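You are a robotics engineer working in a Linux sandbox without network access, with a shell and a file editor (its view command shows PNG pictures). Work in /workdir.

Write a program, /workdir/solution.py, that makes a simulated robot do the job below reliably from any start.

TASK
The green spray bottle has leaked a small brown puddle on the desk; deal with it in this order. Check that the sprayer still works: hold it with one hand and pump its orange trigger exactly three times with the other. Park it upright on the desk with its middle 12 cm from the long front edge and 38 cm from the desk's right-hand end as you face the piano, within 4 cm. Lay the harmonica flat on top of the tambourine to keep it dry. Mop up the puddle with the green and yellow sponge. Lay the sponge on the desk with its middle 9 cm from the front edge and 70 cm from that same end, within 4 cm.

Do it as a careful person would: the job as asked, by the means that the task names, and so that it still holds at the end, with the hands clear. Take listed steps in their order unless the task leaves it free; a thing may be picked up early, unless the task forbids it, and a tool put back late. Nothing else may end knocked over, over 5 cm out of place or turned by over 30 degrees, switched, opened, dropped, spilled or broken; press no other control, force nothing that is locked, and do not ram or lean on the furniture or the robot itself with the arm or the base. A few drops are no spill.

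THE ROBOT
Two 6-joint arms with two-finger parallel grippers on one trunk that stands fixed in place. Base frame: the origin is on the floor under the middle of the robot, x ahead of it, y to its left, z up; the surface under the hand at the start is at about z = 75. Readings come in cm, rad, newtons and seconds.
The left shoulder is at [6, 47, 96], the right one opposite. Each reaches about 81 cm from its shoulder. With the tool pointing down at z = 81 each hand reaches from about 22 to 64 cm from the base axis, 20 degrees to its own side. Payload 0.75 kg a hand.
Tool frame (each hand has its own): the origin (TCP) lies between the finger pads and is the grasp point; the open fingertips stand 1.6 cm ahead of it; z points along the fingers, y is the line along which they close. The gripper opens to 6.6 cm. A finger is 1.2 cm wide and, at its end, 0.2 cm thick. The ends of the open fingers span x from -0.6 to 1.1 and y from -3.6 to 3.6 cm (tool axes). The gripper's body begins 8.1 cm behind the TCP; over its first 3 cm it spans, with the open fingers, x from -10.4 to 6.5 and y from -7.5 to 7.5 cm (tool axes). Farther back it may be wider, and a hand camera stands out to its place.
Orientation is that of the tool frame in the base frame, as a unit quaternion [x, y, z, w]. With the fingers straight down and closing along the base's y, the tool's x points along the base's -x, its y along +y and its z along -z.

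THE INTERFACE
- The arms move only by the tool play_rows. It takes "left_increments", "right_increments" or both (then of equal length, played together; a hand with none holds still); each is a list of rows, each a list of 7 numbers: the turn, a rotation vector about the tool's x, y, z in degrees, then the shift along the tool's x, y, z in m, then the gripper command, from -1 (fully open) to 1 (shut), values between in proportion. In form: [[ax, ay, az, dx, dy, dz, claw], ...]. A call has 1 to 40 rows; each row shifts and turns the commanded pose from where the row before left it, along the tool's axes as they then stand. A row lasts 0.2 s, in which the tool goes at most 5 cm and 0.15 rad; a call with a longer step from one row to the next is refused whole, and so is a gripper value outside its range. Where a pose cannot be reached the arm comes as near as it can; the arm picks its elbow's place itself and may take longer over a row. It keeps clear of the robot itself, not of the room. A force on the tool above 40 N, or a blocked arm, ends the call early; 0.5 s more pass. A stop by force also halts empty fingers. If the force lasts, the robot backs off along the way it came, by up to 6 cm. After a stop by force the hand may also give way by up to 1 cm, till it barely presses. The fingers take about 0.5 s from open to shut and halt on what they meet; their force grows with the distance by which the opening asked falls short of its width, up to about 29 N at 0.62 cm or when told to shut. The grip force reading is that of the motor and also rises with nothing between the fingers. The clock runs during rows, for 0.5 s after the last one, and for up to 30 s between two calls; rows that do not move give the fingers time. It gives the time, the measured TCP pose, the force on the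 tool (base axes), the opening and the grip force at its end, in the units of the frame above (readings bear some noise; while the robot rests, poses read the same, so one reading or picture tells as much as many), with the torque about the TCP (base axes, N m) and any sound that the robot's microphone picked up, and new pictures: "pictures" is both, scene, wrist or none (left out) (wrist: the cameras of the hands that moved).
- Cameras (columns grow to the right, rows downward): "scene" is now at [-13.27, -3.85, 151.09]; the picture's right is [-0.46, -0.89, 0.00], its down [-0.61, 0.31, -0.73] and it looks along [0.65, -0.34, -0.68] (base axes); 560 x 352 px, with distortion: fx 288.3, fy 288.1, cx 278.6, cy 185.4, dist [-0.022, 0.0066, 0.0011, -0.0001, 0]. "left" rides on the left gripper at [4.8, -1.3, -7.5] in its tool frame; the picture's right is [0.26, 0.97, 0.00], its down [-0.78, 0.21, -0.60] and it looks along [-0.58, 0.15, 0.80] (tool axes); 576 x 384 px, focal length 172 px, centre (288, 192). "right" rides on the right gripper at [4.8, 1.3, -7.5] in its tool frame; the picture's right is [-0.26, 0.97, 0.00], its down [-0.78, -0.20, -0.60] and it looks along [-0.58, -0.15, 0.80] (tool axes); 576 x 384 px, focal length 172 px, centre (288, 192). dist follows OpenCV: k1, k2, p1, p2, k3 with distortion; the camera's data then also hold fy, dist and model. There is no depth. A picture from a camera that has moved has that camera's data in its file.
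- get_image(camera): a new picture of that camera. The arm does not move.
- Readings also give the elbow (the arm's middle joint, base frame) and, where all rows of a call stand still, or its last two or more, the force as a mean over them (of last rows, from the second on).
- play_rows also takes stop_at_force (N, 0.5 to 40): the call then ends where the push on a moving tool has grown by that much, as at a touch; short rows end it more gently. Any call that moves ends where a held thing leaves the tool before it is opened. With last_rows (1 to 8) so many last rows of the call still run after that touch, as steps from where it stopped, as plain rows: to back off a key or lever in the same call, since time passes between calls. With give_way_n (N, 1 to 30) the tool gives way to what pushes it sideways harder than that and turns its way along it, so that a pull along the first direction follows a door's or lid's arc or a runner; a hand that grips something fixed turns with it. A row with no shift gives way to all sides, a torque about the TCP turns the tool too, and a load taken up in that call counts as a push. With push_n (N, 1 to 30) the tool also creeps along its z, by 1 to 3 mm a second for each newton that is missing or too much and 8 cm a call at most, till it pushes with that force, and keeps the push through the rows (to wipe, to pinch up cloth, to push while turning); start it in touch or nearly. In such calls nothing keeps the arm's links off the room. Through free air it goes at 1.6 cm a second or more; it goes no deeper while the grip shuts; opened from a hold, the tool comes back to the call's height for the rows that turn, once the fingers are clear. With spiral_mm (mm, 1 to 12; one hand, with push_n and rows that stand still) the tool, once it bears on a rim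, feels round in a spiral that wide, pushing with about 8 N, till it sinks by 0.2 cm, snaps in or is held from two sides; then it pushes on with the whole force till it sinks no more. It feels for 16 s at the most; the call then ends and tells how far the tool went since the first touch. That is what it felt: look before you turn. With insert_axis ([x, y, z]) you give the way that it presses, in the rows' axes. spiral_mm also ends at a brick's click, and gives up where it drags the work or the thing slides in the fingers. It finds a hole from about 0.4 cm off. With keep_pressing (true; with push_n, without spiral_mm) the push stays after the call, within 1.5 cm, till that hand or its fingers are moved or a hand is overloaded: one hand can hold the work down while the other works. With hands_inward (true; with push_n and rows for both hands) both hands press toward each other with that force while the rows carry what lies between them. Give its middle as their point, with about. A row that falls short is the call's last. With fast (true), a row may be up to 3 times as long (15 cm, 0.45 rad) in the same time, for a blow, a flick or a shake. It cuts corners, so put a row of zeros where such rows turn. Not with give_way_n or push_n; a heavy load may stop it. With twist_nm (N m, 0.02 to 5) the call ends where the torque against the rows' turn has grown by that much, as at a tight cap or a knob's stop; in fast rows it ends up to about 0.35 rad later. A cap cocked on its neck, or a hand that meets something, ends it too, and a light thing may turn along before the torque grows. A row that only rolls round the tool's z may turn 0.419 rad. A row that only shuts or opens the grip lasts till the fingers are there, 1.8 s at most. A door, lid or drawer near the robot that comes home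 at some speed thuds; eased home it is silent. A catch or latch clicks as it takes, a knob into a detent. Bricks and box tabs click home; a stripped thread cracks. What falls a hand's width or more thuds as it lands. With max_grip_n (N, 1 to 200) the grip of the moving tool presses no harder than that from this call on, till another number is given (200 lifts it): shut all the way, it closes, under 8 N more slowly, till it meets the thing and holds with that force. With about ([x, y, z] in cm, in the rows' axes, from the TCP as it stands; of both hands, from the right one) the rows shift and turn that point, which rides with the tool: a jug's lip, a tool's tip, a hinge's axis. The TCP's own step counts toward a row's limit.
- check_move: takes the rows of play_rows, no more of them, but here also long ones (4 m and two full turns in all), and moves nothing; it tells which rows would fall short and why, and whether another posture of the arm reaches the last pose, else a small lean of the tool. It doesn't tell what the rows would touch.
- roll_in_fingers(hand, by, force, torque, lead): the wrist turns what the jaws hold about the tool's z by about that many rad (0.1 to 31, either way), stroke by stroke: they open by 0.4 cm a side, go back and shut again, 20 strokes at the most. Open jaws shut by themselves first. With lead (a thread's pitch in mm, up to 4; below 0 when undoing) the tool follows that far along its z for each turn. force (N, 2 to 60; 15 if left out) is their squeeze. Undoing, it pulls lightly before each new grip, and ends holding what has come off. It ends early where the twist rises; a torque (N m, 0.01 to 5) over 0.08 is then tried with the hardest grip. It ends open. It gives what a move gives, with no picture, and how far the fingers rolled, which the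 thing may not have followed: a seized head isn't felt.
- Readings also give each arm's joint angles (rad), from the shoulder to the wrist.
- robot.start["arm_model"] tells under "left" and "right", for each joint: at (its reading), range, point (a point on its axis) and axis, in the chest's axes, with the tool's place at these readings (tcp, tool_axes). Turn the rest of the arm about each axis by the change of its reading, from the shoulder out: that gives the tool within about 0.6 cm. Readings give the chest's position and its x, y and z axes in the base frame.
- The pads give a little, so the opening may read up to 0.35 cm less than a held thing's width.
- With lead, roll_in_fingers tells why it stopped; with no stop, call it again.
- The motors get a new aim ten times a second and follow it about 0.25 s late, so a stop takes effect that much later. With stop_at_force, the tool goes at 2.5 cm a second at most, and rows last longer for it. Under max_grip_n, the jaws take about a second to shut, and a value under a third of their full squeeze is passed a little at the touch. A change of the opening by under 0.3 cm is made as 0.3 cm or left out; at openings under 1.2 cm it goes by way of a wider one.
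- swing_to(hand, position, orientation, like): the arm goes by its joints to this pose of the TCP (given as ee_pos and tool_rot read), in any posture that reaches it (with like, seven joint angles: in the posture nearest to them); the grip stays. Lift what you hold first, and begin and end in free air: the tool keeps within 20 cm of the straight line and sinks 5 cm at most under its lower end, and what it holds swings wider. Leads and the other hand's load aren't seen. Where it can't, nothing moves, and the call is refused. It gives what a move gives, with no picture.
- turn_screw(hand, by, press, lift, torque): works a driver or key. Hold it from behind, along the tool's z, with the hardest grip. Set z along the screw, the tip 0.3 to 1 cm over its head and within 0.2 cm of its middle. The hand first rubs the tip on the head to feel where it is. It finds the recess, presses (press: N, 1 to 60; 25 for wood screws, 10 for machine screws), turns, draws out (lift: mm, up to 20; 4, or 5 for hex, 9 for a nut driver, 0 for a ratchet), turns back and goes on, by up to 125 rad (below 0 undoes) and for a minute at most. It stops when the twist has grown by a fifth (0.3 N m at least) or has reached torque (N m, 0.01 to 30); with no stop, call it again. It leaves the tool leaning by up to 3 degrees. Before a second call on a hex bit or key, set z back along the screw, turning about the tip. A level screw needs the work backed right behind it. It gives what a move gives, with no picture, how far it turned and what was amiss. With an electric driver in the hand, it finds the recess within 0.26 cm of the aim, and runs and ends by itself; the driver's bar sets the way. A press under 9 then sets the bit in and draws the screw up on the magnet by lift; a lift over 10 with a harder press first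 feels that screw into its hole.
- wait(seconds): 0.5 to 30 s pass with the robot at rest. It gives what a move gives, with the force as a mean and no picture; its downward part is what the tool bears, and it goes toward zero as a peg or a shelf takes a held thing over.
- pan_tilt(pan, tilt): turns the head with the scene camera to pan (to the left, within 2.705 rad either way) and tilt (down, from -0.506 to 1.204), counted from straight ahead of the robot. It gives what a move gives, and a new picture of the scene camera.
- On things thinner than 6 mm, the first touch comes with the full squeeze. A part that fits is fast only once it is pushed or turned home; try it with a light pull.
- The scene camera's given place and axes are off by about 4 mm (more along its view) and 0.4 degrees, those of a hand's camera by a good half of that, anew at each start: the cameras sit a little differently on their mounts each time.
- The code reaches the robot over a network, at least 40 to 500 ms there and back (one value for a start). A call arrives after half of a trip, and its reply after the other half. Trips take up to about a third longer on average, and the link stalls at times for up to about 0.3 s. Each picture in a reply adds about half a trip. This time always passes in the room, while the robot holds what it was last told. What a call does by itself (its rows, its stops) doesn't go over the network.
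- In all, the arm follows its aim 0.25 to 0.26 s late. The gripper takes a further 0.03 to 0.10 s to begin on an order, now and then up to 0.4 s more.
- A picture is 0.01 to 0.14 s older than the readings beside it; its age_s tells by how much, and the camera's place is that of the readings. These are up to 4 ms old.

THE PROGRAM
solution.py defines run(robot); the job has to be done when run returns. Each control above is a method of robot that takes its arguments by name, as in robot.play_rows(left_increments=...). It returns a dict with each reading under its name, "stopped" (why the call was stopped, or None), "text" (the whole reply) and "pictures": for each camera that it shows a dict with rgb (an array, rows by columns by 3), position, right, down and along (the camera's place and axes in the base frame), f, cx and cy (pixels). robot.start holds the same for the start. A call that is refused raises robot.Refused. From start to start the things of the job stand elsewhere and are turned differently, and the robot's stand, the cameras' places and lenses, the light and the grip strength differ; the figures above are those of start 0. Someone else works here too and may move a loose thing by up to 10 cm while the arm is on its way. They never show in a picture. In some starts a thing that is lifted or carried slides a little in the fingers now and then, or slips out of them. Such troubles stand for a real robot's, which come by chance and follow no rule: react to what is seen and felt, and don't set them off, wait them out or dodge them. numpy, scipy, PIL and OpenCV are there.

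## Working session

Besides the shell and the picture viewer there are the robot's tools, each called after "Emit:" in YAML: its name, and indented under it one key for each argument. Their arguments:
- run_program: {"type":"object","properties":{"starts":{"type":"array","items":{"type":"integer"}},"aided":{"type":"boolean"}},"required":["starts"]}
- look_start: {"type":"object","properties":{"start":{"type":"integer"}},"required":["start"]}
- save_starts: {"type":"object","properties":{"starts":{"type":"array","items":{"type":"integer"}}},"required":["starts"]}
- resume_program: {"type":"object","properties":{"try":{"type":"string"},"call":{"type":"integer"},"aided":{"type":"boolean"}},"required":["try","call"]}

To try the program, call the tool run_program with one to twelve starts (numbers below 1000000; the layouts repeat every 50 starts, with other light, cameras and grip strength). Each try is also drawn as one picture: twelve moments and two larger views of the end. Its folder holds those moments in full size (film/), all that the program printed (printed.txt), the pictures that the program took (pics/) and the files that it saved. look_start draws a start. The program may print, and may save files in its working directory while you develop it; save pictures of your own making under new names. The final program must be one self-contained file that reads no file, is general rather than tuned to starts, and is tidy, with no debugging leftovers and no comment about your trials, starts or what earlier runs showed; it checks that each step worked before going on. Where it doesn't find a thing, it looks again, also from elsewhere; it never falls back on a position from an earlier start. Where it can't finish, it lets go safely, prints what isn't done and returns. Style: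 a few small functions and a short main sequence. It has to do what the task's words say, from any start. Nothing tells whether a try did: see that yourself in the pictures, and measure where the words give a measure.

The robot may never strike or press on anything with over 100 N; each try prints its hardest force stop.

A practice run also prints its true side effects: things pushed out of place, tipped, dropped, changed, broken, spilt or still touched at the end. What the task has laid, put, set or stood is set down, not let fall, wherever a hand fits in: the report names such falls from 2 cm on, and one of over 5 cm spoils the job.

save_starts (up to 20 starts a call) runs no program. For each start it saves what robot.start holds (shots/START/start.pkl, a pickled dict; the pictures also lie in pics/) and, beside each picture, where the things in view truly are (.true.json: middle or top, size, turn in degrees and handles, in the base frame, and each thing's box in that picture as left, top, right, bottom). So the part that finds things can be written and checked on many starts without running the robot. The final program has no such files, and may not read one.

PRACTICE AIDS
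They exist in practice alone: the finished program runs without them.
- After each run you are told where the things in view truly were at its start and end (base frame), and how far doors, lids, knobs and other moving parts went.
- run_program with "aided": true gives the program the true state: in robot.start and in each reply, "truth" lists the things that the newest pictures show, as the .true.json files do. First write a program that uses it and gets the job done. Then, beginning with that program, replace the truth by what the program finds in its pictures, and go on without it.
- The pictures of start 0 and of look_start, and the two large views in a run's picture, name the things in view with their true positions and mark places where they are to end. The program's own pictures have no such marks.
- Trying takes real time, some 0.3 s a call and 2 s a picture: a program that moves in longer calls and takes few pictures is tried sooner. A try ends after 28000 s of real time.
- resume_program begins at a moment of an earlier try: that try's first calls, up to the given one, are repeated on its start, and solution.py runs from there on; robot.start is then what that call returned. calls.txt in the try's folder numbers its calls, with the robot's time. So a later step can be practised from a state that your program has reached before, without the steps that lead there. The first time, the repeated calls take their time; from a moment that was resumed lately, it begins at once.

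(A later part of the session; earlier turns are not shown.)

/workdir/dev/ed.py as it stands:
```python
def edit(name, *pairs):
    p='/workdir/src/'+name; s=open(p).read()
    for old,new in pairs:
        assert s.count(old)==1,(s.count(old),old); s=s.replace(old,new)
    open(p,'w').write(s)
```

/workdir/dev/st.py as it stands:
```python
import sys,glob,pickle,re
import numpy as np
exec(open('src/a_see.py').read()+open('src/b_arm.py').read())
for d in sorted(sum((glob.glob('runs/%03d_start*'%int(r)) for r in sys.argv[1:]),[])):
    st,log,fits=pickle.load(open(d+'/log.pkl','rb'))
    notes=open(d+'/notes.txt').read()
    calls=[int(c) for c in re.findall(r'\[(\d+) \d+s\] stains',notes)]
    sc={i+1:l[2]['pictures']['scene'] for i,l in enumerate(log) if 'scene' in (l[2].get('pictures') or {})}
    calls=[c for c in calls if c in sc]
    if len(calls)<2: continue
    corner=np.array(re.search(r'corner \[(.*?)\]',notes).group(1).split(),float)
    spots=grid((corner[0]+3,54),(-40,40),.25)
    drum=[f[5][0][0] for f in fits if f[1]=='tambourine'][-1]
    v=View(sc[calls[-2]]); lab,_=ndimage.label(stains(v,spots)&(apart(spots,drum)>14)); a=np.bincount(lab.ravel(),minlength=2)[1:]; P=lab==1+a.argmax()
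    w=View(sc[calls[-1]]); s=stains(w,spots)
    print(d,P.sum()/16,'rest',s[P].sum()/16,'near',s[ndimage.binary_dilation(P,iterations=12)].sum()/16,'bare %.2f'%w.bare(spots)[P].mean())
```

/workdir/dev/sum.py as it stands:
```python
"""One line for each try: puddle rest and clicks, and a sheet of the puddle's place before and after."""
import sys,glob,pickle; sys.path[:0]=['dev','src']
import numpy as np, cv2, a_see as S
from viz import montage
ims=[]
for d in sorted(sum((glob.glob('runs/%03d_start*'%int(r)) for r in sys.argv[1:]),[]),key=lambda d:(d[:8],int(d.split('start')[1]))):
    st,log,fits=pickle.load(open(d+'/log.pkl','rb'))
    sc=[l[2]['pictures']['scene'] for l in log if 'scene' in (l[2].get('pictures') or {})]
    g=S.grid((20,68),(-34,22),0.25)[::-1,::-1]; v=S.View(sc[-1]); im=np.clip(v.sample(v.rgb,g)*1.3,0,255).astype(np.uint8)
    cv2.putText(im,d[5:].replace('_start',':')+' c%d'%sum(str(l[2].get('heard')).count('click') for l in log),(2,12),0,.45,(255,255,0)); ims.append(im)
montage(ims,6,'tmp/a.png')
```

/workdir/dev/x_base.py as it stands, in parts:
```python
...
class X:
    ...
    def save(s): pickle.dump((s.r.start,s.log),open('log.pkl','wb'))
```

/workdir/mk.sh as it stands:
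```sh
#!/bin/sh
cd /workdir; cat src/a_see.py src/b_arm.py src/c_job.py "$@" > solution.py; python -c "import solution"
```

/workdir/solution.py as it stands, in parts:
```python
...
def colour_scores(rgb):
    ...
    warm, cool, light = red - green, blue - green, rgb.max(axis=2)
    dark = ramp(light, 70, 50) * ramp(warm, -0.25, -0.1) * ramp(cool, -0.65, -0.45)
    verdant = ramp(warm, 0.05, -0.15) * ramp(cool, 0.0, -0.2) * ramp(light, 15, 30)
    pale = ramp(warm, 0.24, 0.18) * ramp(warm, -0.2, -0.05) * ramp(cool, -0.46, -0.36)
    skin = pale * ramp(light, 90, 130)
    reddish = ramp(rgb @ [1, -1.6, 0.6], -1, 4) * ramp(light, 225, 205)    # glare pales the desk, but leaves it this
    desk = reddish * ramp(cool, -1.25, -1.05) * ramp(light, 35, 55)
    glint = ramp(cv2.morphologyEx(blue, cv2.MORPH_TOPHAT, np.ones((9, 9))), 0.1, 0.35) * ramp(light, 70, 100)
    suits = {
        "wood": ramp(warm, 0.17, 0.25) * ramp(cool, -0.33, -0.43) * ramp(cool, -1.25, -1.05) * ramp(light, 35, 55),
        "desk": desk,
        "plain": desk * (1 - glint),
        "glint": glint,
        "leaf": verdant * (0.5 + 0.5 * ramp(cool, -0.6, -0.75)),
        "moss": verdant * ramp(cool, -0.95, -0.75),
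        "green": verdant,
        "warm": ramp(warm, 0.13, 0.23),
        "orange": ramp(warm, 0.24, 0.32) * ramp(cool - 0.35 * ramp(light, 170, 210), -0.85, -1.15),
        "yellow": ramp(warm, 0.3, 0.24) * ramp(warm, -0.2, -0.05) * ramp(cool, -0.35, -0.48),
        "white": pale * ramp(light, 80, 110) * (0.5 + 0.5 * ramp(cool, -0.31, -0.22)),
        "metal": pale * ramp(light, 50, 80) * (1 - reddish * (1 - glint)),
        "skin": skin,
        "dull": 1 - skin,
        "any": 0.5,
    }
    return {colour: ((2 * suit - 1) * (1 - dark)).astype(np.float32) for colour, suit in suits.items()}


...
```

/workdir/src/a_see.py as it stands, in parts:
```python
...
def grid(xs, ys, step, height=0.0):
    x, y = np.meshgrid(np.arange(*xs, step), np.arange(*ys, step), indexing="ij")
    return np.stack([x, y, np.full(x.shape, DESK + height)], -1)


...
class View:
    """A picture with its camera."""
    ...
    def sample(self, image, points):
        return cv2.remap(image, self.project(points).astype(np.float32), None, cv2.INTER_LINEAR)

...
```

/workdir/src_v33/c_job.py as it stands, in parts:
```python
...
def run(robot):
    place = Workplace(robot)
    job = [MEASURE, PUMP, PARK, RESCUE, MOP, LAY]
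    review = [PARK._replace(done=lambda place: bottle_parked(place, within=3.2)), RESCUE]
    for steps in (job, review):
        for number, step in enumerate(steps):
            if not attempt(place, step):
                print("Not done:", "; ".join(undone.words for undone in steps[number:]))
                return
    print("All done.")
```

```bash
cd /workdir; python dev/st.py 034; python dev/sum.py 034; grep -n "plan\|STOP\|TROUBLE" runs/034_start124/notes.txt | cut -c1-220
```

```text
runs/034_start100 41.5 rest 0.0 near 0.0 bare 1.00
runs/034_start112 38.625 rest 0.0 near 0.0 bare 1.00
runs/034_start118 39.6875 rest 0.0 near 0.0 bare 1.00
runs/034_start121 39.0625 rest 0.0 near 0.0 bare 1.00
runs/034_start124 39.1875 rest 0.0 near 0.0 bare 1.00
runs/034_start127 40.3125 rest 0.0 near 0.0 bare 1.00
runs/034_start128 38.9375 rest 0.0 near 0.0 bare 1.00
runs/034_start129 38.5625 rest 0.0 near 0.0 bare 1.00
runs/034_start161 39.875 rest 0.0 near 0.0 bare 1.00
runs/034_start168 40.5 rest 0.0 near 0.0 bare 1.00
runs/034_start171 38.8125 rest 0.0 near 0.0 bare 1.00
runs/034_start174 38.4375 rest 0.0 near 0.0 bare 1.00
13:[9 28s] plan right slack 7.26 grip [ 0.3  0.  20.7] z [-0.  0. -1.] camhigh -0.00 goal [ 32.5 -11.5  75. ] [-115.    0.    0.]
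51:[57 137s] plan right slack 7.04 grip [ 0.3  0.  20.7] z [-0.  0. -1.] camhigh -0.00 goal [ 31.45 -27.75  75.  ] [-120.    0.    0.]
65:[72 165s] plan right slack 2.76 grip [-2.   0.   2.1] z [ 0.57  0.   -0.82] camhigh -0.57 goal [ 55.87 -15.43  79.8 ] [-15.   0.   0.]
89:[107 238s] plan left slack 3.83 grip [ 3.12 -1.62  2.6 ] z [-0.  0. -1.] camhigh -0.00 goal [33.87 -0.99 75.  ] [105.   0.   0.]
125:[156 306s] plan left slack 2.13 grip [ 3.12 -1.62  2.6 ] z [-0.  0. -1.] camhigh -0.00 goal [27.88  3.25 75.  ] [105.   0.   0.]
```

View /workdir/tmp/a.png

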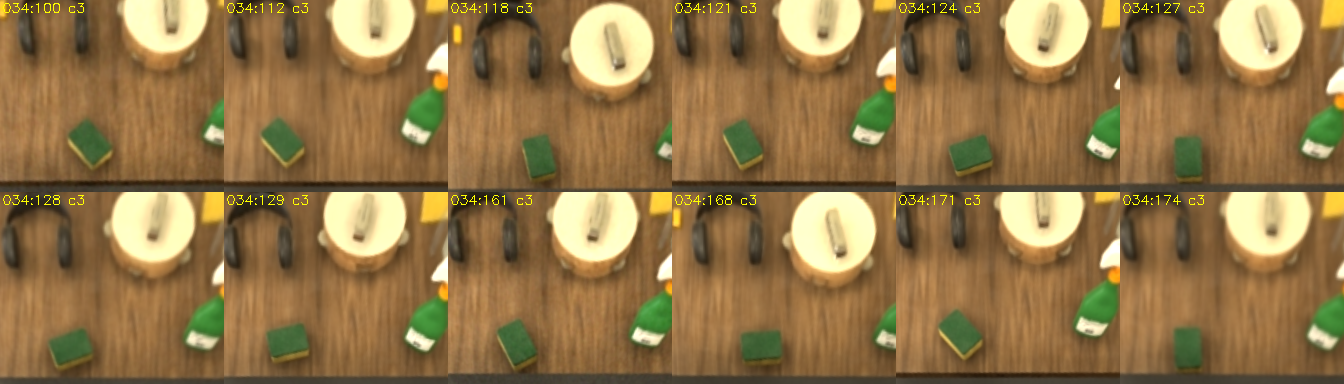

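View /workdir/runs/034_start124/film.png

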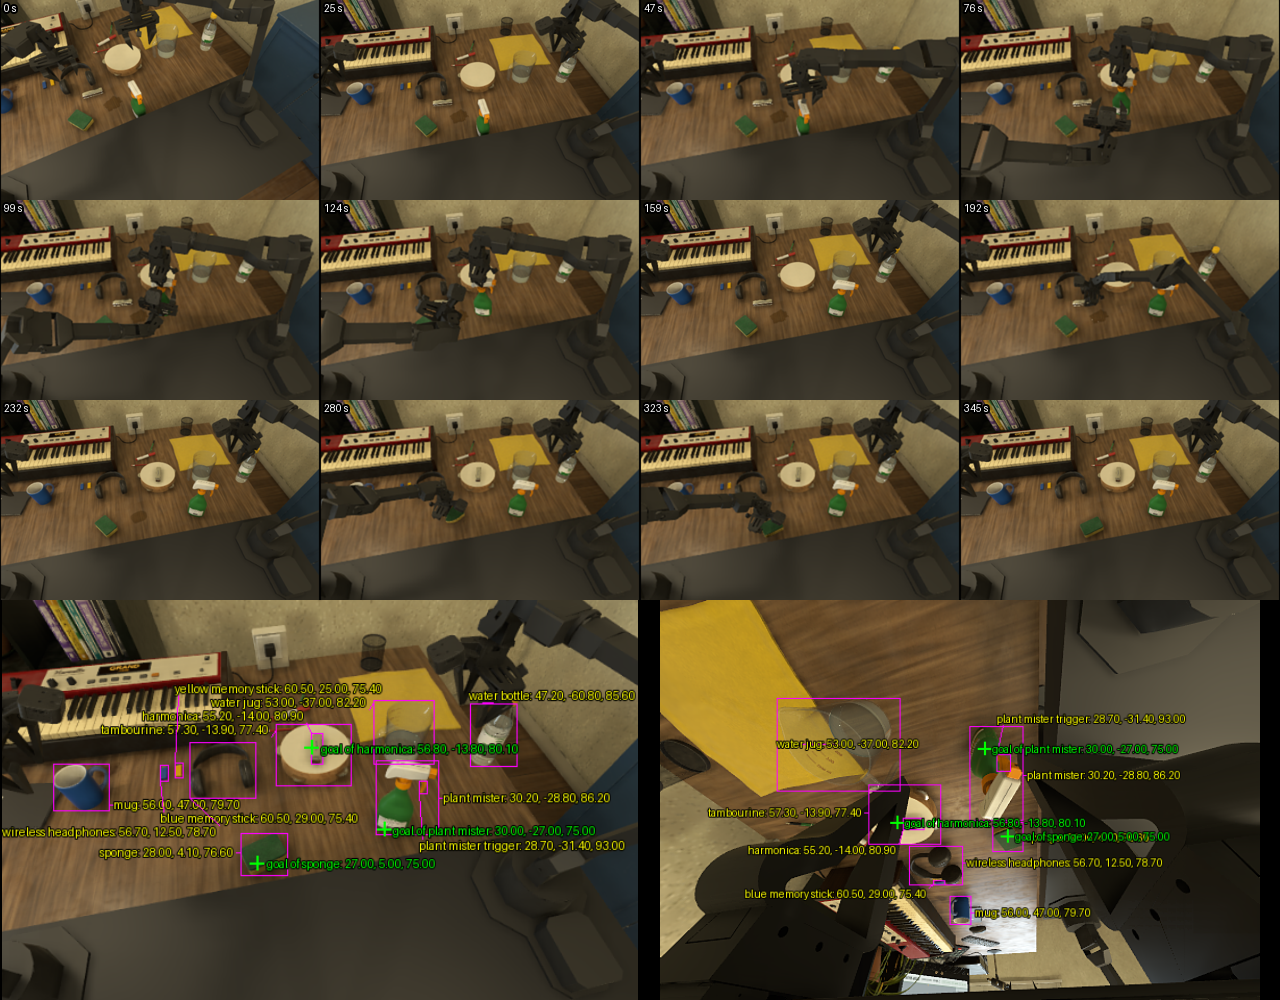

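```bash
cd /workdir && awk -F'[][ ]' '$2>=72 && $2<=104' runs/034_start124/notes.txt | cut -c1-200; ls runs/034_start124/pics | grep png | tr '\n' ' '
```

```text
[72 165s] fit 72 spray bottle [ 30.36 -28.73  75.  ] [-115.    0.    0.] q 0.60
[72 165s] fit 72 tambourine [ 56.71 -14.9   75.  ] [5. 0. 0.] q 0.94
[72 165s] fit 72 harmonica [43.3   6.08 75.  ] [86.  0.  0.] q 0.85
[72 165s] fit 72 harmonica [43.3   6.08 75.  ] [86.  0.  0.] q 0.85
[72 165s] plan right slack 2.76 grip [-2.   0.   2.1] z [ 0.57  0.   -0.82] camhigh -0.57 goal [ 55.87 -15.43  79.8 ] [-15.   0.   0.]
[74 182s] reg [ 0.19 -0.36  0.36] [-0.58 -0.06  0.45] 0.83
[74 182s] fit 74 harmonica [43.92  6.19 75.  ] [85.  0.  0.] q 0.88
[75 185s]   jaws r [43.44  3.53 85.65] -> None lag [ 0.1 -0.2  0.2] F [ -9. -10.   3.] w 4.76 0.00
[76 186s]   approach r [43.6   4.25 81.85] miss [ 0.15 -0.05 -0.25] lag [ 0.2 -0.2  0.4] F [-2. -3.  5.] w 4.76 0.10
[77 186s] fit 77 harmonica [43.91  6.32 75.  ] [85.  0.  0.] q 0.90
[78 187s]   approach r [43.5   4.38 80.42] miss [ 0.23 -0.05 -0.02] lag [ 0.1 -0.1  0.5] F [-4. -5.  5.] w 4.76 0.10
[79 187s] fit 79 harmonica [43.94  6.34 75.  ] [84.  0.  0.] q 0.87
[79 187s]   approach r [43.5   4.38 80.42] miss [ 0.25 -0.03 -0.02] lag [ 0.1 -0.1  0.5] F [-4. -5.  5.] w 4.76 0.10
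[86 194s]   lower r [44.03  4.49 77.28] -> 0.18 lag [0.3 0.2 1. ] F [ 4.  4. 11.] w 4.68 0.00
[87 196s]   jaws r [44.26  4.45 77.26] -> None lag [0.5 0.2 1. ] F [3. 0. 8.] w 2.73 23.40
[89 200s]   approach r [44.2   4.75 86.13] miss [ 0.07 -0.26 -0.03] lag [-0.5 -0.5 -3. ] F [ -0.  -0. -10.] w 2.73 23.40
[91 206s]   approach r [ 54.19 -15.1   86.28] miss [-0.26  0.19 -0.18] lag [-0.2 -0.1  0.2] F [-14. -13.   2.] w 2.73 23.10
[92 206s] fit 92 tambourine [ 55.92 -15.14  75.  ] [5. 0. 0.] q 0.79
[99 212s]   lower r [ 54.15 -14.78  82.13] -> 1.03 lag [0.4 0.3 1.6] F [ 1.  1. 12.] w 2.73 23.50
[100 214s]   relax r [ 53.89 -14.95  82.24] -> None lag [-0.3 -0.2 -0.6] F [-10. -10.  -0.] w 2.73 22.80
[101 216s]   jaws r [ 53.88 -15.    82.25] -> None lag [-0.3 -0.2 -0.6] F [ 0. -2.  1.] w 4.84 0.00
[102 219s]   nudge r [ 53.82 -15.05  86.67] -> True lag [-0.3 -0.3 -2.2] F [-0.  0. -9.] w 4.84 0.00
[103 221s]   nudge r [ 53.87 -14.96  92.63] -> True lag [-0.3 -0.2 -2.2] F [ 1.  1. -8.] w 4.84 0.00
000_left.png 000_right.png 000_scene.png 007_scene.png 008_left.png 009_right.png 010_scene.png 011_scene.png 014_right.png 016_right.png 018_right.png 038_left.png 039_left.png 045_left.png 049_left.png 051_left.png 089_scene.png 090_scene.png 093_right.png 096_right.png 098_right.png 113_right.png 129_scene.png 130_scene.png 133_left.png 135_left.png 137_left.png 183_scene.png 199_scene.png 200_scene.png 201_scene.png 
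```

```bash
cd /workdir && ./mk.sh && awk 'length>120{print FILENAME": "FNR": "length}' solution.py; python -m pyflakes solution.py 2>&1 | head; python - <<'E'
import ast,re
s=open('/workdir/solution.py').read()
t=ast.parse(s)
names=set()
for n in ast.walk(t):
    if isinstance(n,(ast.FunctionDef,ast.ClassDef)): names.add(n.name)
    if isinstance(n,ast.Name) and isinstance(n.ctx,ast.Store): names.add(n.id)
    if isinstance(n,ast.Attribute) and isinstance(n.ctx,ast.Store): names.add(n.attr)
    if isinstance(n,ast.alias): names.add(n.asname or n.name)
print([n for n in names if len(re.findall(r'\b'+re.escape(n)+r'\b',s))<2])
fs=[(n.end_lineno-n.lineno+1,n.name) for n in ast.walk(t) if isinstance(n,ast.FunctionDef)]
print(len(fs),sorted(fs)[-10:])
for c in re.findall(r'"(\w+)":',s[s.index('suits = {'):s.index('return {colour')]): print(c,len(re.findall('"'+c+'"',s)),end='; ')
E
echo; grep -n -i "start \|trial\|debug\|earlier\|run " solution.py | head -20; head -30 runs/034_start124/calls.txt; ls runs/034_start124; cat runs/034_start124/pics/201_scene.json
```

```text
python3.13: No module named pyflakes
['run']
106 [(15, 'lay_harmonica'), (16, 'mop_puddle'), (16, 'plan'), (18, 'lens_error'), (19, 'fit'), (20, 'grasp'), (23, 'look'), (24, 'matcher'), (25, 'register'), (29, 'colour_scores')]
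wood 3; desk 3; plain 2; glint 4; leaf 4; moss 4; green 3; warm 4; orange 3; yellow 2; white 3; metal 4; skin 3; dull 2; any 3; 
512:        return [(self.aim[0] + s * (aim[0] - self.aim[0]), self.links(start + s * (end - start))[2][1])
1 2.2 s play_rows
2 8.8 s play_rows
3 10.8 s play_rows
4 17.6 s play_rows
5 18.9 s pan_tilt
6 23.0 s get_image
7 23.6 s get_image
8 25.0 s pan_tilt
9 28.2 s pan_tilt
10 41.0 s play_rows
11 41.1 s get_image
12 43.1 s play_rows
13 43.2 s get_image
14 44.6 s play_rows
15 44.7 s get_image
16 45.9 s play_rows
17 46.8 s play_rows
18 47.6 s play_rows
19 48.4 s play_rows
20 49.2 s play_rows
21 51.4 s play_rows
22 52.6 s play_rows
23 53.6 s play_rows
24 54.4 s play_rows
25 58.2 s play_rows
26 66.9 s play_rows
27 75.6 s play_rows
28 79.0 s play_rows
29 80.4 s play_rows
30 80.5 s get_image
calls.txt
film
film.png
log.pkl
notes.txt
pics
printed.txt
solution.py
{"position": [-13.51, -1.47, 149.53], "right": [-0.2005, -0.9797, 0.0], "down": [-0.7971, 0.1631, -0.5815], "along": [0.5696, -0.1166, -0.8136], "f": 311.5, "cx": 278.6, "cy": 185.4, "fy": 311.3, "dist": [-0.022, 0.0066, 0.0011, -0.0001, 0], "model": "radial", "age_s": 0.027}
```

```bash
cd /workdir && python - <<'E'
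import sys
sys.path.insert(0,'dev')
from ed import edit
edit('c_job.py',('print("All done.")','print(f"All done; the trigger clicked {place.link.clicks} times.")'))
E
./mk.sh && cp solution.py final_v35.py && tail -32 solution.py && md5sum solution.py
cat > dev/fin.py <<'E'
"""Before/after views of the puddle and end state from the pictures that a run saved."""
import sys,glob,json
import numpy as np
from PIL import Image, ImageDraw
exec(open('/workdir/src/a_see.py').read())
def load(f):
    p=json.load(open(f[:-4]+'.json')); p['rgb']=np.array(Image.open(f).convert('RGB')); return p
tiles=[]
for d in sorted(sum((glob.glob('/workdir/runs/%03d_start*'%int(r)) for r in sys.argv[1:]),[]),key=lambda d:(d[:-len(d.split('start')[-1])],int(d.split('start')[-1]))):
    fs=sorted(glob.glob(d+'/pics/*_scene.png'))[1:]
    spots=grid((16,72),(-42,26),.25)
    out=[]
    for f in (fs[0],fs[-1]):
        v=View(load(f)); out.append(np.clip(v.sample(v.rgb,spots)*1.25,0,255).astype(np.uint8)[::-1,::-1])
    im=Image.fromarray(np.hstack(out)); ImageDraw.Draw(im).text((2,2),d.split('/')[-1],fill=(0,255,255)); tiles.append(np.array(im))
while len(tiles)%3: tiles.append(np.zeros_like(tiles[0]))
Image.fromarray(np.vstack([np.hstack(tiles[i:i+3]) for i in range(0,len(tiles),3)])).save('/workdir/tmp/a.png')
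E
```

```text
PARK = Step("park the spray bottle", park_bottle, bottle_parked)
RESCUE = Step("lay the harmonica on the tambourine", lay_harmonica, harmonica_laid)
MOP = Step("mop up the puddle", mop_puddle, puddle_gone)
LAY = Step("lay the sponge down", lay_sponge, sponge_laid)


def attempt(place, step):
    """Act till the step is seen to be done; after trouble, let go and look again. Gives whether it was done."""
    for tries in range(TRIES + 1):
        try:
            if not (place.left.load or place.right.load):
                place.survey()
            if step.done(place):
                return True
            require(tries < TRIES, "it has been tried often enough")
            step.act(place)
        except Trouble as trouble:
            print(f"Trying to {step.words}: {trouble}.")
            place.let_go()
    return False


def run(robot):
    place = Workplace(robot)
    job = [MEASURE, PUMP, PARK, RESCUE, MOP, LAY]
    review = [PARK._replace(done=lambda place: bottle_parked(place, within=3.2)), RESCUE]
    for steps in (job, review):
        for number, step in enumerate(steps):
            if not attempt(place, step):
                print("Not done:", "; ".join(undone.words for undone in steps[number:]))
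                return
    print(f"All done; the trigger clicked {place.link.clicks} times.")
b3e285c8b12e2ba3d3750bb80df89484  solution.py
```

Emit:
run_program:
  starts: [30,31,32,33,34,35,36,37,38,39]

```text
start 30: the program ran to its end; ended at 603 s after 301 calls; force stops 0; side effects: none; picture: runs/035_start30/film.png
truly, at the start (base frame, cm): plant mister middle [32.3, -17.4, 86.2], turned -121.0 degrees; plant mister trigger middle [33.9, -14.7, 93.0], turned to -0.0 degrees (shut 0.0, open 20.0); desk front strip top [31.5, 50.0, 75.0], turned -90.0 degrees; harmonica middle [38.6, 10.8, 76.0], turned 153.0 degrees; tambourine middle [51.1, -13.0, 77.4], turned -87.0 degrees; sponge middle [31.5, 22.4, 76.6]; water jug middle [53.0, -37.0, 82.2], turned 110.0 degrees; wireless headphones middle [56.0, 12.0, 78.7], turned -90.0 degrees; pencil middle [70.5, -8.5, 75.4], turned -97.0 degrees
truly, at the end (base frame, cm): plant mister middle [30.6, -28.0, 86.2], turned 75.0 degrees; plant mister trigger middle [29.8, -31.0, 93.0], turned to -0.0 degrees (shut 0.0, open 20.0); desk front strip top [31.5, 50.0, 75.0], turned -90.0 degrees; harmonica middle [50.1, -13.8, 80.9], turned 149.0 degrees; tambourine middle [51.1, -13.0, 77.4], turned -87.0 degrees; sponge middle [28.5, 5.6, 76.6]; lid middle [47.2, -60.8, 96.0], turned -90.0 degrees; water jug middle [53.0, -37.0, 82.2], turned 110.0 degrees; water bottle middle [47.2, -60.8, 85.6], turned -90.0 degrees; mug middle [56.0, 47.0, 79.7], turned -60.0 degrees; blue memory stick middle [60.5, 29.0, 75.4], turned -90.0 degrees; wireless headphones middle [56.0, 12.0, 78.7], turned -90.0 degrees; yellow memory stick middle [60.5, 25.0, 75.4], turned -90.0 degrees
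truly, parts that move: plant mister trigger turns from 0 (shut) to 20 (open) degrees: -0 at the start, -0 to 20 on the way, -0 at the end; b six piano key turns from 0 (shut) to 2 (open) degrees: -0 at the start, -0 to -0 on the way, -0 at the end; a six piano key turns from 0 (shut) to 2 (open) degrees: -0 at the start, -0 to -0 on the way, -0 at the end; g six piano key turns from 0 (shut) to 2 (open) degrees: -0 at the start, -0 to -0 on the way, -0 at the end; c seven piano key turns from 0 (shut) to 2 (open) degrees: -0 at the start, -0 to -0 on the way, -0 at the end; a sharp six piano key turns from 0 (shut) to 2 (open) degrees: -0 at the start, -0 to -0 on the way, -0 at the end; f six piano key turns from 0 (shut) to 2 (open) degrees: -0 at the start, -0 to -0 on the way, -0 at the end; e six piano key turns from 0 (shut) to 2 (open) degrees: -0 at the start, -0 to -0 on the way, -0 at the end
Trying to lay the harmonica on the tambourine: the harmonica is not in the hand.
Trying to mop up the puddle: the sponge is not in the hand.
All done; the trigger clicked 3 times.

start 31: the program ran to its end; ended at 431 s after 193 calls; force stops 0; side effects: none; picture: runs/035_start31/film.png
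truly, at the start (base frame, cm): plant mister middle [36.2, -23.0, 86.2], turned -166.0 degrees; plant mister trigger middle [39.2, -22.3, 93.0], turned to -0.0 degrees (shut 0.0, open 20.0); desk front strip top [36.5, 45.0, 75.0], turned -90.0 degrees; harmonica middle [47.0, -5.0, 76.0], turned -90.0 degrees; tambourine middle [60.5, -19.1, 77.4], turned -90.0 degrees; sponge middle [29.8, 6.0, 76.6]; water jug middle [58.0, -42.0, 82.2], turned 110.0 degrees; lid middle [52.2, -65.8, 96.0], turned -90.0 degrees; water bottle middle [52.2, -65.8, 85.6], turned -90.0 degrees; wireless headphones middle [61.0, 7.0, 78.7], turned -90.0 degrees
truly, at the end (base frame, cm): plant mister middle [34.1, -33.2, 86.2], turned 76.0 degrees; plant mister trigger middle [33.4, -36.2, 93.0], turned to -0.0 degrees (shut 0.0, open 20.0); desk front strip top [36.5, 45.0, 75.0], turned -90.0 degrees; harmonica middle [58.9, -19.5, 80.9], turned -176.0 degrees; tambourine middle [60.5, -19.1, 77.4], turned -90.0 degrees; sponge middle [32.2, -0.9, 76.6]; water jug middle [58.0, -42.0, 82.2], turned 110.0 degrees; mug middle [61.0, 42.0, 79.7], turned -60.0 degrees; water bottle middle [52.2, -65.8, 85.6], turned -90.0 degrees
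truly, parts that move: plant mister trigger turns from 0 (shut) to 20 (open) degrees: -0 at the start, -0 to 20 on the way, -0 at the end; c seven piano key turns from 0 (shut) to 2 (open) degrees: -0 at the start, -0 to -0 on the way, -0 at the end; b six piano key turns from 0 (shut) to 2 (open) degrees: -0 at the start, -0 to -0 on the way, -0 at the end; a six piano key turns from 0 (shut) to 2 (open) degrees: -0 at the start, -0 to -0 on the way, -0 at the end; a sharp six piano key turns from 0 (shut) to 2 (open) degrees: -0 at the start, -0 to -0 on the way, -0 at the end; g six piano key turns from 0 (shut) to 2 (open) degrees: -0 at the start, -0 to -0 on the way, -0 at the end; f six piano key turns from 0 (shut) to 2 (open) degrees: -0 at the start, -0 to -0 on the way, -0 at the end; e six piano key turns from 0 (shut) to 2 (open) degrees: -0 at the start, -0 to -0 on the way, -0 at the end
All done; the trigger clicked 3 times.

start 32: the program ran to its end; ended at 534 s after 232 calls; force stops 0; side effects: none; picture: runs/035_start32/film.png
truly, at the start (base frame, cm): plant mister middle [24.9, -18.4, 86.2], turned -140.0 degrees; plant mister trigger middle [27.3, -16.4, 93.0], turned to -0.0 degrees (shut 0.0, open 20.0); desk front strip top [31.5, 45.0, 75.0], turned -90.0 degrees; harmonica middle [38.0, -16.4, 76.0], turned -123.0 degrees; tambourine middle [55.5, -19.1, 77.4], turned -90.0 degrees; sponge middle [27.9, 18.5, 76.6]; water jug middle [53.0, -42.0, 82.2], turned 110.0 degrees; wireless headphones middle [56.0, 7.0, 78.7], turned -90.0 degrees; lid middle [47.2, -65.8, 96.0], turned -90.0 degrees; yellow memory stick middle [60.5, 20.0, 75.4], turned -90.0 degrees; blue memory stick middle [60.5, 24.0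, 75.4], turned -90.0 degrees; water bottle middle [47.2, -65.8, 85.6], turned -90.0 degrees; pencil middle [70.5, -13.5, 75.4], turned -97.0 degrees
truly, at the end (base frame, cm): plant mister middle [30.3, -32.1, 86.2], turned 75.0 degrees; plant mister trigger middle [29.5, -35.1, 93.0], turned to -0.0 degrees (shut 0.0, open 20.0); desk front strip top [31.5, 45.0, 75.0], turned -90.0 degrees; harmonica middle [53.7, -19.5, 80.9], turned -120.0 degrees; tambourine middle [55.5, -19.1, 77.4], turned -90.0 degrees; sponge middle [27.7, 0.8, 76.6]; lid middle [47.2, -65.8, 96.0], turned -90.0 degrees; water jug middle [53.0, -42.0, 82.2], turned 110.0 degrees; mug middle [56.0, 42.0, 79.7], turned -60.0 degrees; water bottle middle [47.2, -65.8, 85.6], turned -90.0 degrees; blue memory stick middle [60.5, 24.0, 75.4], turned -90.0 degrees; yellow memory stick middle [60.5, 20.0, 75.4], turned -90.0 degrees; wireless headphones middle [56.0, 7.0, 78.7], turned -90.0 degrees
truly, parts that move: plant mister trigger turns from 0 (shut) to 20 (open) degrees: -0 at the start, -0 to 20 on the way, -0 at the end; c seven piano key turns from 0 (shut) to 2 (open) degrees: -0 at the start, -0 to -0 on the way, -0 at the end; b six piano key turns from 0 (shut) to 2 (open) degrees: -0 at the start, -0 to -0 on the way, -0 at the end; a six piano key turns from 0 (shut) to 2 (open) degrees: -0 at the start, -0 to -0 on the way, -0 at the end; a sharp six piano key turns from 0 (shut) to 2 (open) degrees: -0 at the start, -0 to -0 on the way, -0 at the end; f six piano key turns from 0 (shut) to 2 (open) degrees: -0 at the start, -0 to -0 on the way, -0 at the end; e six piano key turns from 0 (shut) to 2 (open) degrees: -0 at the start, -0 to -0 on the way, -0 at the end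; g six piano key turns from 0 (shut) to 2 (open) degrees: -0 at the start, -0 to -0 on the way, -0 at the end
All done; the trigger clicked 3 times.

start 33: the program ran to its end; ended at 544 s after 283 calls; force stops 0; side effects: none; picture: runs/035_start33/film.png
truly, at the start (base frame, cm): plant mister middle [38.2, -12.6, 86.2], turned -168.0 degrees; desk front strip top [36.5, 55.0, 75.0], turned -90.0 degrees; harmonica middle [47.0, 5.0, 76.0], turned -90.0 degrees; tambourine middle [60.5, -9.1, 77.4], turned -90.0 degrees; sponge middle [42.1, 25.1, 76.6]; wireless headphones middle [61.0, 17.0, 78.7], turned -90.0 degrees; water jug middle [58.0, -32.0, 82.2], turned 110.0 degrees; yellow memory stick middle [65.5, 30.0, 75.4], turned -90.0 degrees; blue memory stick middle [65.5, 34.0, 75.4], turned -90.0 degrees
truly, at the end (base frame, cm): plant mister middle [33.7, -22.4, 86.2], turned 75.0 degrees; plant mister trigger middle [32.9, -25.3, 93.0], turned to -0.0 degrees (shut 0.0, open 20.0); desk front strip top [36.5, 55.0, 75.0], turned -90.0 degrees; harmonica middle [58.7, -9.3, 80.9], turned 177.0 degrees; tambourine middle [60.5, -9.1, 77.4], turned -90.0 degrees; sponge middle [30.8, 10.4, 76.6]; lid middle [52.2, -55.8, 96.0], turned -90.0 degrees; water bottle middle [52.2, -55.8, 85.6], turned -90.0 degrees; water jug middle [58.0, -32.0, 82.2], turned 110.0 degrees; wireless headphones middle [61.0, 17.0, 78.7], turned -90.0 degrees; mug middle [61.0, 52.0, 79.7], turned -60.0 degrees
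truly, parts that move: plant mister trigger turns from 0 (shut) to 20 (open) degrees: -0 at the start, -0 to 20 on the way, -0 at the end; b six piano key turns from 0 (shut) to 2 (open) degrees: -0 at the start, -0 to -0 on the way, -0 at the end; c seven piano key turns from 0 (shut) to 2 (open) degrees: -0 at the start, -0 to -0 on the way, -0 at the end; a six piano key turns from 0 (shut) to 2 (open) degrees: -0 at the start, -0 to -0 on the way, -0 at the end; a sharp six piano key turns from 0 (shut) to 2 (open) degrees: -0 at the start, -0 to -0 on the way, -0 at the end; g six piano key turns from 0 (shut) to 2 (open) degrees: -0 at the start, -0 to -0 on the way, -0 at the end
Trying to lay the harmonica on the tambourine: the harmonica is not in the hand.
All done; the trigger clicked 3 times.

start 34: the program ran to its end; ended at 397 s after 218 calls; force stops 0; side effects: none; picture: runs/035_start34/film.png
truly, at the start (base frame, cm): plant mister middle [37.8, -17.6, 86.2], turned 83.0 degrees; plant mister trigger middle [37.4, -20.6, 93.0], turned to -0.0 degrees (shut 0.0, open 20.0); desk front strip top [31.5, 55.0, 75.0], turned -90.0 degrees; harmonica middle [42.0, 5.0, 76.0], turned -90.0 degrees; tambourine middle [55.5, -9.1, 77.4], turned -90.0 degrees; sponge middle [28.3, 21.0, 76.6]; wireless headphones middle [56.0, 17.0, 78.7], turned -90.0 degrees; water jug middle [53.0, -32.0, 82.2], turned 110.0 degrees; yellow memory stick middle [60.5, 30.0, 75.4], turned -90.0 degrees; blue memory stick middle [60.5, 34.0, 75.4], turned -90.0 degrees; lid middle [47.2, -55.8, 96.0], turned -90.0 degrees
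truly, at the end (base frame, cm): plant mister middle [30.3, -23.0, 86.2], turned 75.0 degrees; plant mister trigger middle [29.6, -26.0, 93.0], turned to -0.0 degrees (shut 0.0, open 20.0); desk front strip top [31.5, 55.0, 75.0], turned -90.0 degrees; harmonica middle [53.6, -9.8, 80.9], turned 168.0 degrees; tambourine middle [55.5, -9.1, 77.4], turned -90.0 degrees; sponge middle [27.3, 9.7, 76.6]; water bottle middle [47.2, -55.8, 85.6], turned -90.0 degrees; water jug middle [53.0, -32.0, 82.2], turned 110.0 degrees; mug middle [56.0, 52.0, 79.7], turned -60.0 degrees; wireless headphones middle [56.0, 17.0, 78.7], turned -90.0 degrees; blue memory stick middle [60.5, 34.0, 75.4], turned -90.0 degrees; yellow memory stick middle [60.5, 30.0, 75.4], turned -90.0 degrees
truly, parts that move: plant mister trigger turns from 0 (shut) to 20 (open) degrees: -0 at the start, -0 to 20 on the way, -0 at the end; c seven piano key turns from 0 (shut) to 2 (open) degrees: -0 at the start, -0 to -0 on the way, -0 at the end; b six piano key turns from 0 (shut) to 2 (open) degrees: -0 at the start, -0 to -0 on the way, -0 at the end; a six piano key turns from 0 (shut) to 2 (open) degrees: -0 at the start, -0 to -0 on the way, -0 at the end; g six piano key turns from 0 (shut) to 2 (open) degrees: -0 at the start, -0 to -0 on the way, -0 at the end; a sharp six piano key turns from 0 (shut) to 2 (open) degrees: -0 at the start, -0 to -0 on the way, -0 at the end; f six piano key turns from 0 (shut) to 2 (open) degrees: -0 at the start, -0 to -0 on the way, -0 at the end
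All done; the trigger clicked 3 times.

start 35: the program ran to its end; ended at 393 s after 186 calls; force stops 0; side effects: none; picture: runs/035_start35/film.png
truly, at the start (base frame, cm): plant mister middle [22.3, -13.2, 86.2], turned -151.0 degrees; plant mister trigger middle [25.0, -11.7, 93.0], turned to -0.0 degrees (shut 0.0, open 20.0); desk front strip top [31.5, 50.0, 75.0], turned -90.0 degrees; harmonica middle [42.0, 0.0, 76.0], turned -90.0 degrees; tambourine middle [55.5, -14.0, 77.4], turned -90.0 degrees; sponge middle [24.3, 15.8, 76.6]; lid middle [47.2, -60.8, 96.0], turned -90.0 degrees; water bottle middle [47.2, -60.8, 85.6], turned -90.0 degrees; water jug middle [53.0, -37.0, 82.2], turned 110.0 degrees; wireless headphones middle [56.0, 12.0, 78.7], turned -90.0 degrees; yellow memory stick middle [60.4, 25.0, 75.4], turned -90.0 degrees; blue memory stick middle [60.4, 29.0, 75.4], turned -90.0 degrees
truly, at the end (base frame, cm): plant mister middle [30.7, -28.3, 86.2], turned 76.0 degrees; plant mister trigger middle [30.0, -31.2, 93.0], turned to -0.0 degrees (shut 0.0, open 20.0); desk front strip top [31.5, 50.0, 75.0], turned -90.0 degrees; harmonica middle [54.6, -15.0, 80.9], turned -165.0 degrees; tambourine middle [55.5, -14.0, 77.4], turned -90.0 degrees; sponge middle [26.4, 3.7, 76.6]; water jug middle [53.0, -37.0, 82.2], turned 110.0 degrees; water bottle middle [47.2, -60.8, 85.6], turned -90.0 degrees; mug middle [56.0, 47.0, 79.7], turned -60.0 degrees; blue memory stick middle [60.4, 29.0, 75.4], turned -90.0 degrees; wireless headphones middle [56.0, 12.0, 78.7], turned -90.0 degrees; yellow memory stick middle [60.4, 25.0, 75.4], turned -90.0 degrees
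truly, parts that move: plant mister trigger turns from 0 (shut) to 20 (open) degrees: -0 at the start, -0 to 20 on the way, -0 at the end; c seven piano key turns from 0 (shut) to 2 (open) degrees: -0 at the start, -0 to -0 on the way, -0 at the end; b six piano key turns from 0 (shut) to 2 (open) degrees: -0 at the start, -0 to -0 on the way, -0 at the end; a six piano key turns from 0 (shut) to 2 (open) degrees: -0 at the start, -0 to -0 on the way, -0 at the end; a sharp six piano key turns from 0 (shut) to 2 (open) degrees: -0 at the start, -0 to -0 on the way, -0 at the end; g six piano key turns from 0 (shut) to 2 (open) degrees: -0 at the start, -0 to -0 on the way, -0 at the end; f six piano key turns from 0 (shut) to 2 (open) degrees: -0 at the start, -0 to -0 on the way, -0 at the end; e six piano key turns from 0 (shut) to 2 (open) degrees: -0 at the start, -0 to -0 on the way, -0 at the end
All done; the trigger clicked 3 times.

start 36: the program ran to its end; ended at 369 s after 185 calls; force stops 0; side effects: none; picture: runs/035_start36/film.png
truly, at the start (base frame, cm): plant mister middle [28.0, -13.6, 86.2], turned 104.0 degrees; plant mister trigger middle [28.7, -16.6, 93.0], turned to -0.0 degrees (shut 0.0, open 20.0); desk front strip top [31.5, 55.0, 75.0], turned -90.0 degrees; harmonica middle [38.7, -8.0, 76.0], turned -154.0 degrees; tambourine middle [55.5, -9.1, 77.4], turned -90.0 degrees; sponge middle [27.7, 20.6, 76.6]; water jug middle [53.0, -32.0, 82.2], turned 110.0 degrees; lid middle [47.2, -55.8, 96.0], turned -90.0 degrees; wireless headphones middle [56.0, 17.0, 78.7], turned -90.0 degrees; water bottle middle [47.2, -55.8, 85.6], turned -90.0 degrees
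truly, at the end (base frame, cm): plant mister middle [30.4, -23.4, 86.2], turned 76.0 degrees; plant mister trigger middle [29.7, -26.3, 93.0], turned to -0.0 degrees (shut 0.0, open 20.0); desk front strip top [31.5, 55.0, 75.0], turned -90.0 degrees; harmonica middle [54.5, -9.6, 80.9], turned -180.0 degrees; tambourine middle [55.5, -9.1, 77.4], turned -90.0 degrees; sponge middle [27.8, 9.0, 76.6]; water bottle middle [47.2, -55.8, 85.6], turned -90.0 degrees; water jug middle [53.0, -32.0, 82.2], turned 110.0 degrees; mug middle [56.0, 52.0, 79.7], turned -60.0 degrees; wireless headphones middle [56.0, 17.0, 78.7], turned -90.0 degrees; blue memory stick middle [60.5, 34.0, 75.4], turned -90.0 degrees; yellow memory stick middle [60.5, 30.0, 75.4], turned -90.0 degrees
truly, parts that move: plant mister trigger turns from 0 (shut) to 20 (open) degrees: -0 at the start, -0 to 20 on the way, -0 at the end; c seven piano key turns from 0 (shut) to 2 (open) degrees: -0 at the start, -0 to -0 on the way, -0 at the end; b six piano key turns from 0 (shut) to 2 (open) degrees: -0 at the start, -0 to -0 on the way, -0 at the end; a six piano key turns from 0 (shut) to 2 (open) degrees: -0 at the start, -0 to -0 on the way, -0 at the end; a sharp six piano key turns from 0 (shut) to 2 (open) degrees: -0 at the start, -0 to -0 on the way, -0 at the end; g six piano key turns from 0 (shut) to 2 (open) degrees: -0 at the start, -0 to -0 on the way, -0 at the end; f six piano key turns from 0 (shut) to 2 (open) degrees: -0 at the start, -0 to -0 on the way, -0 at the end; e six piano key turns from 0 (shut) to 2 (open) degrees: -0 at the start, -0 to -0 on the way, -0 at the end
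All done; the trigger clicked 3 times.

start 37: the program ran to its end; ended at 422 s after 200 calls; force stops 0; side effects: none; picture: runs/035_start37/film.png
truly, at the start (base frame, cm): plant mister middle [32.8, -12.4, 86.2], turned 131.0 degrees; plant mister trigger middle [34.7, -14.8, 93.0], turned to -0.0 degrees (shut 0.0, open 20.0); desk front strip top [36.5, 50.0, 75.0], turned -90.0 degrees; harmonica middle [43.6, -11.4, 76.0], turned -103.0 degrees; tambourine middle [60.5, -14.0, 77.4], turned -90.0 degrees; sponge middle [28.0, 22.5, 76.6]; wireless headphones middle [61.0, 12.0, 78.7], turned -90.0 degrees; yellow memory stick middle [65.5, 25.0, 75.4], turned -90.0 degrees; blue memory stick middle [65.5, 29.0, 75.4], turned -90.0 degrees
truly, at the end (base frame, cm): plant mister middle [33.6, -28.2, 86.2], turned 75.0 degrees; plant mister trigger middle [32.8, -31.2, 93.0], turned to -0.0 degrees (shut 0.0, open 20.0); desk front strip top [36.5, 50.0, 75.0], turned -90.0 degrees; harmonica middle [59.5, -13.8, 80.9], turned -159.0 degrees; tambourine middle [60.5, -14.0, 77.4], turned -90.0 degrees; sponge middle [31.2, 3.7, 76.6]; water jug middle [58.0, -37.0, 82.2], turned 110.0 degrees; water bottle middle [52.2, -60.8, 85.6], turned -90.0 degrees; mug middle [61.0, 47.0, 79.7], turned -60.0 degrees
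truly, parts that move: plant mister trigger turns from 0 (shut) to 20 (open) degrees: -0 at the start, -0 to 20 on the way, -0 at the end; c seven piano key turns from 0 (shut) to 2 (open) degrees: -0 at the start, -0 to -0 on the way, -0 at the end; b six piano key turns from 0 (shut) to 2 (open) degrees: -0 at the start, -0 to -0 on the way, -0 at the end; a six piano key turns from 0 (shut) to 2 (open) degrees: -0 at the start, -0 to -0 on the way, -0 at the end; a sharp six piano key turns from 0 (shut) to 2 (open) degrees: -0 at the start, -0 to -0 on the way, -0 at the end; g six piano key turns from 0 (shut) to 2 (open) degrees: -0 at the start, -0 to -0 on the way, -0 at the end; f six piano key turns from 0 (shut) to 2 (open) degrees: -0 at the start, -0 to -0 on the way, -0 at the end; e six piano key turns from 0 (shut) to 2 (open) degrees: -0 at the start, -0 to -0 on the way, -0 at the end
All done; the trigger clicked 3 times.

start 38: the program ran to its end; ended at 407 s after 188 calls; force stops 0; side effects: none; picture: runs/035_start38/film.png
truly, at the start (base frame, cm): plant mister middle [31.9, -16.7, 86.2], turned -45.0 degrees; plant mister trigger middle [29.7, -14.5, 93.0], turned to -0.0 degrees (shut 0.0, open 20.0); desk front strip top [36.5, 50.0, 75.0], turned -90.0 degrees; harmonica middle [47.5, -3.2, 76.0], turned -89.0 degrees; tambourine middle [62.3, -10.4, 77.4], turned -90.0 degrees; sponge middle [41.0, 17.0, 76.6]; wireless headphones middle [61.0, 12.0, 78.7], turned -90.0 degrees; water jug middle [58.0, -37.0, 82.2], turned 110.0 degrees; yellow memory stick middle [65.5, 25.0, 75.4], turned -90.0 degrees; blue memory stick middle [65.5, 29.0, 75.4], turned -90.0 degrees
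truly, at the end (base frame, cm): plant mister middle [33.9, -28.7, 86.2], turned 61.0 degrees; plant mister trigger middle [32.4, -31.4, 93.0], turned to -0.0 degrees (shut 0.0, open 20.0); desk front strip top [36.5, 50.0, 75.0], turned -90.0 degrees; harmonica middle [61.1, -10.7, 80.9], turned 12.0 degrees; tambourine middle [62.3, -10.4, 77.4], turned -90.0 degrees; sponge middle [31.7, 4.7, 76.6]; water jug middle [58.0, -37.0, 82.2], turned 110.0 degrees; water bottle middle [52.2, -60.8, 85.6], turned -90.0 degrees; mug middle [61.0, 47.0, 79.7], turned -60.0 degrees
truly, parts that move: plant mister trigger turns from 0 (shut) to 20 (open) degrees: -0 at the start, -0 to 20 on the way, -0 at the end; b six piano key turns from 0 (shut) to 2 (open) degrees: -0 at the start, -0 to -0 on the way, -0 at the end; c seven piano key turns from 0 (shut) to 2 (open) degrees: -0 at the start, -0 to -0 on the way, -0 at the end; a six piano key turns from 0 (shut) to 2 (open) degrees: -0 at the start, -0 to -0 on the way, -0 at the end; g six piano key turns from 0 (shut) to 2 (open) degrees: -0 at the start, -0 to -0 on the way, -0 at the end; a sharp six piano key turns from 0 (shut) to 2 (open) degrees: -0 at the start, -0 to -0 on the way, -0 at the end
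Trying to lay the harmonica on the tambourine: the harmonica has moved.
All done; the trigger clicked 3 times.

start 39: the program ran to its end; ended at 383 s after 175 calls; force stops 0; side effects: none; picture: runs/035_start39/film.png
truly, at the start (base frame, cm): plant mister middle [23.2, -19.0, 86.2], turned -152.0 degrees; plant mister trigger middle [26.0, -17.6, 93.0], turned to -0.0 degrees (shut 0.0, open 20.0); desk front strip top [31.5, 50.0, 75.0], turned -90.0 degrees; harmonica middle [37.8, -12.6, 76.0], turned -179.0 degrees; tambourine middle [55.5, -14.0, 77.4], turned -90.0 degrees; sponge middle [25.6, 23.5, 76.6]; water jug middle [53.0, -37.0, 82.2], turned 110.0 degrees; lid middle [47.2, -60.8, 96.0], turned -90.0 degrees; wireless headphones middle [56.0, 12.0, 78.7], turned -90.0 degrees; water bottle middle [47.2, -60.8, 85.6], turned -90.0 degrees
truly, at the end (base frame, cm): plant mister middle [30.2, -28.4, 86.2], turned 75.0 degrees; plant mister trigger middle [29.4, -31.3, 93.0], turned to -0.0 degrees (shut 0.0, open 20.0); desk front strip top [31.5, 50.0, 75.0], turned -90.0 degrees; harmonica middle [54.4, -14.4, 80.9], turned -180.0 degrees; tambourine middle [55.5, -14.0, 77.4], turned -90.0 degrees; sponge middle [28.6, 5.8, 76.6]; water jug middle [53.0, -37.0, 82.2], turned 110.0 degrees; water bottle middle [47.2, -60.8, 85.6], turned -90.0 degrees; mug middle [56.0, 47.0, 79.7], turned -60.0 degrees; blue memory stick middle [60.5, 29.0, 75.4], turned -90.0 degrees; wireless headphones middle [56.0, 12.0, 78.7], turned -90.0 degrees; yellow memory stick middle [60.5, 25.0, 75.4], turned -90.0 degrees
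truly, parts that move: plant mister trigger turns from 0 (shut) to 20 (open) degrees: -0 at the start, -0 to 20 on the way, -0 at the end; c seven piano key turns from 0 (shut) to 2 (open) degrees: -0 at the start, -0 to -0 on the way, -0 at the end; b six piano key turns from 0 (shut) to 2 (open) degrees: -0 at the start, -0 to -0 on the way, -0 at the end; a six piano key turns from 0 (shut) to 2 (open) degrees: -0 at the start, -0 to -0 on the way, -0 at the end; a sharp six piano key turns from 0 (shut) to 2 (open) degrees: -0 at the start, -0 to -0 on the way, -0 at the end; g six piano key turns from 0 (shut) to 2 (open) degrees: -0 at the start, -0 to -0 on the way, -0 at the end; f six piano key turns from 0 (shut) to 2 (open) degrees: -0 at the start, -0 to -0 on the way, -0 at the end; e six piano key turns from 0 (shut) to 2 (open) degrees: -0 at the start, -0 to -0 on the way, -0 at the end
All done; the trigger clicked 3 times.
```

```bash
cd /workdir && python dev/fin.py 035 && cat > dev/err.py <<'E'
import numpy as np
def err(rows):
    for s,(sx,sy),b,sp,h,t in rows:
        e,r=sx-13.5,sy-115
        print(s,'bottle %.1f'%np.hypot(b[0]-e-12,b[1]-r-38),'sponge %.1f'%np.hypot(sp[0]-e-9,sp[1]-r-70),'harmonica off middle %.1f'%np.hypot(h[0]-t[0],h[1]-t[1]))
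E
python - <<'E'
import sys; sys.path.insert(0,'dev')
from err import err
err([(30,(31.5,50),(30.6,-28.0),(28.5,5.6),(50.1,-13.8),(51.1,-13.0)),
(31,(36.5,45),(34.1,-33.2),(32.2,-0.9),(58.9,-19.5),(60.5,-19.1)),
(32,(31.5,45),(30.3,-32.1),(27.7,0.8),(53.7,-19.5),(55.5,-19.1)),
(33,(36.5,55),(33.7,-22.4),(30.8,10.4),(58.7,-9.3),(60.5,-9.1)),
(34,(31.5,55),(30.3,-23.0),(27.3,9.7),(53.6,-9.8),(55.5,-9.1)),
(35,(31.5,50),(30.7,-28.3),(26.4,3.7),(54.6,-15.0),(55.5,-14.0)),
(36,(31.5,55),(30.4,-23.4),(27.8,9.0),(54.5,-9.6),(55.5,-9.1)),
(37,(36.5,50),(33.6,-28.2),(31.2,3.7),(59.5,-13.8),(60.5,-14.0)),
(38,(36.5,50),(33.9,-28.7),(31.7,4.7),(61.1,-10.7),(62.3,-10.4)),
(39,(31.5,50),(30.2,-28.4),(28.6,5.8),(54.4,-14.4),(55.5,-14.0))])
E
```

```text
30 bottle 1.2 sponge 1.6 harmonica off middle 1.3
31 bottle 1.5 sponge 0.9 harmonica off middle 1.6
32 bottle 0.3 sponge 1.1 harmonica off middle 1.8
33 bottle 1.4 sponge 1.3 harmonica off middle 1.8
34 bottle 1.0 sponge 0.4 harmonica off middle 2.0
35 bottle 1.5 sponge 1.4 harmonica off middle 1.3
36 bottle 1.5 sponge 1.3 harmonica off middle 1.1
37 bottle 1.8 sponge 1.5 harmonica off middle 1.0
38 bottle 2.0 sponge 0.4 harmonica off middle 1.2
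39 bottle 1.4 sponge 1.8 harmonica off middle 1.2
```

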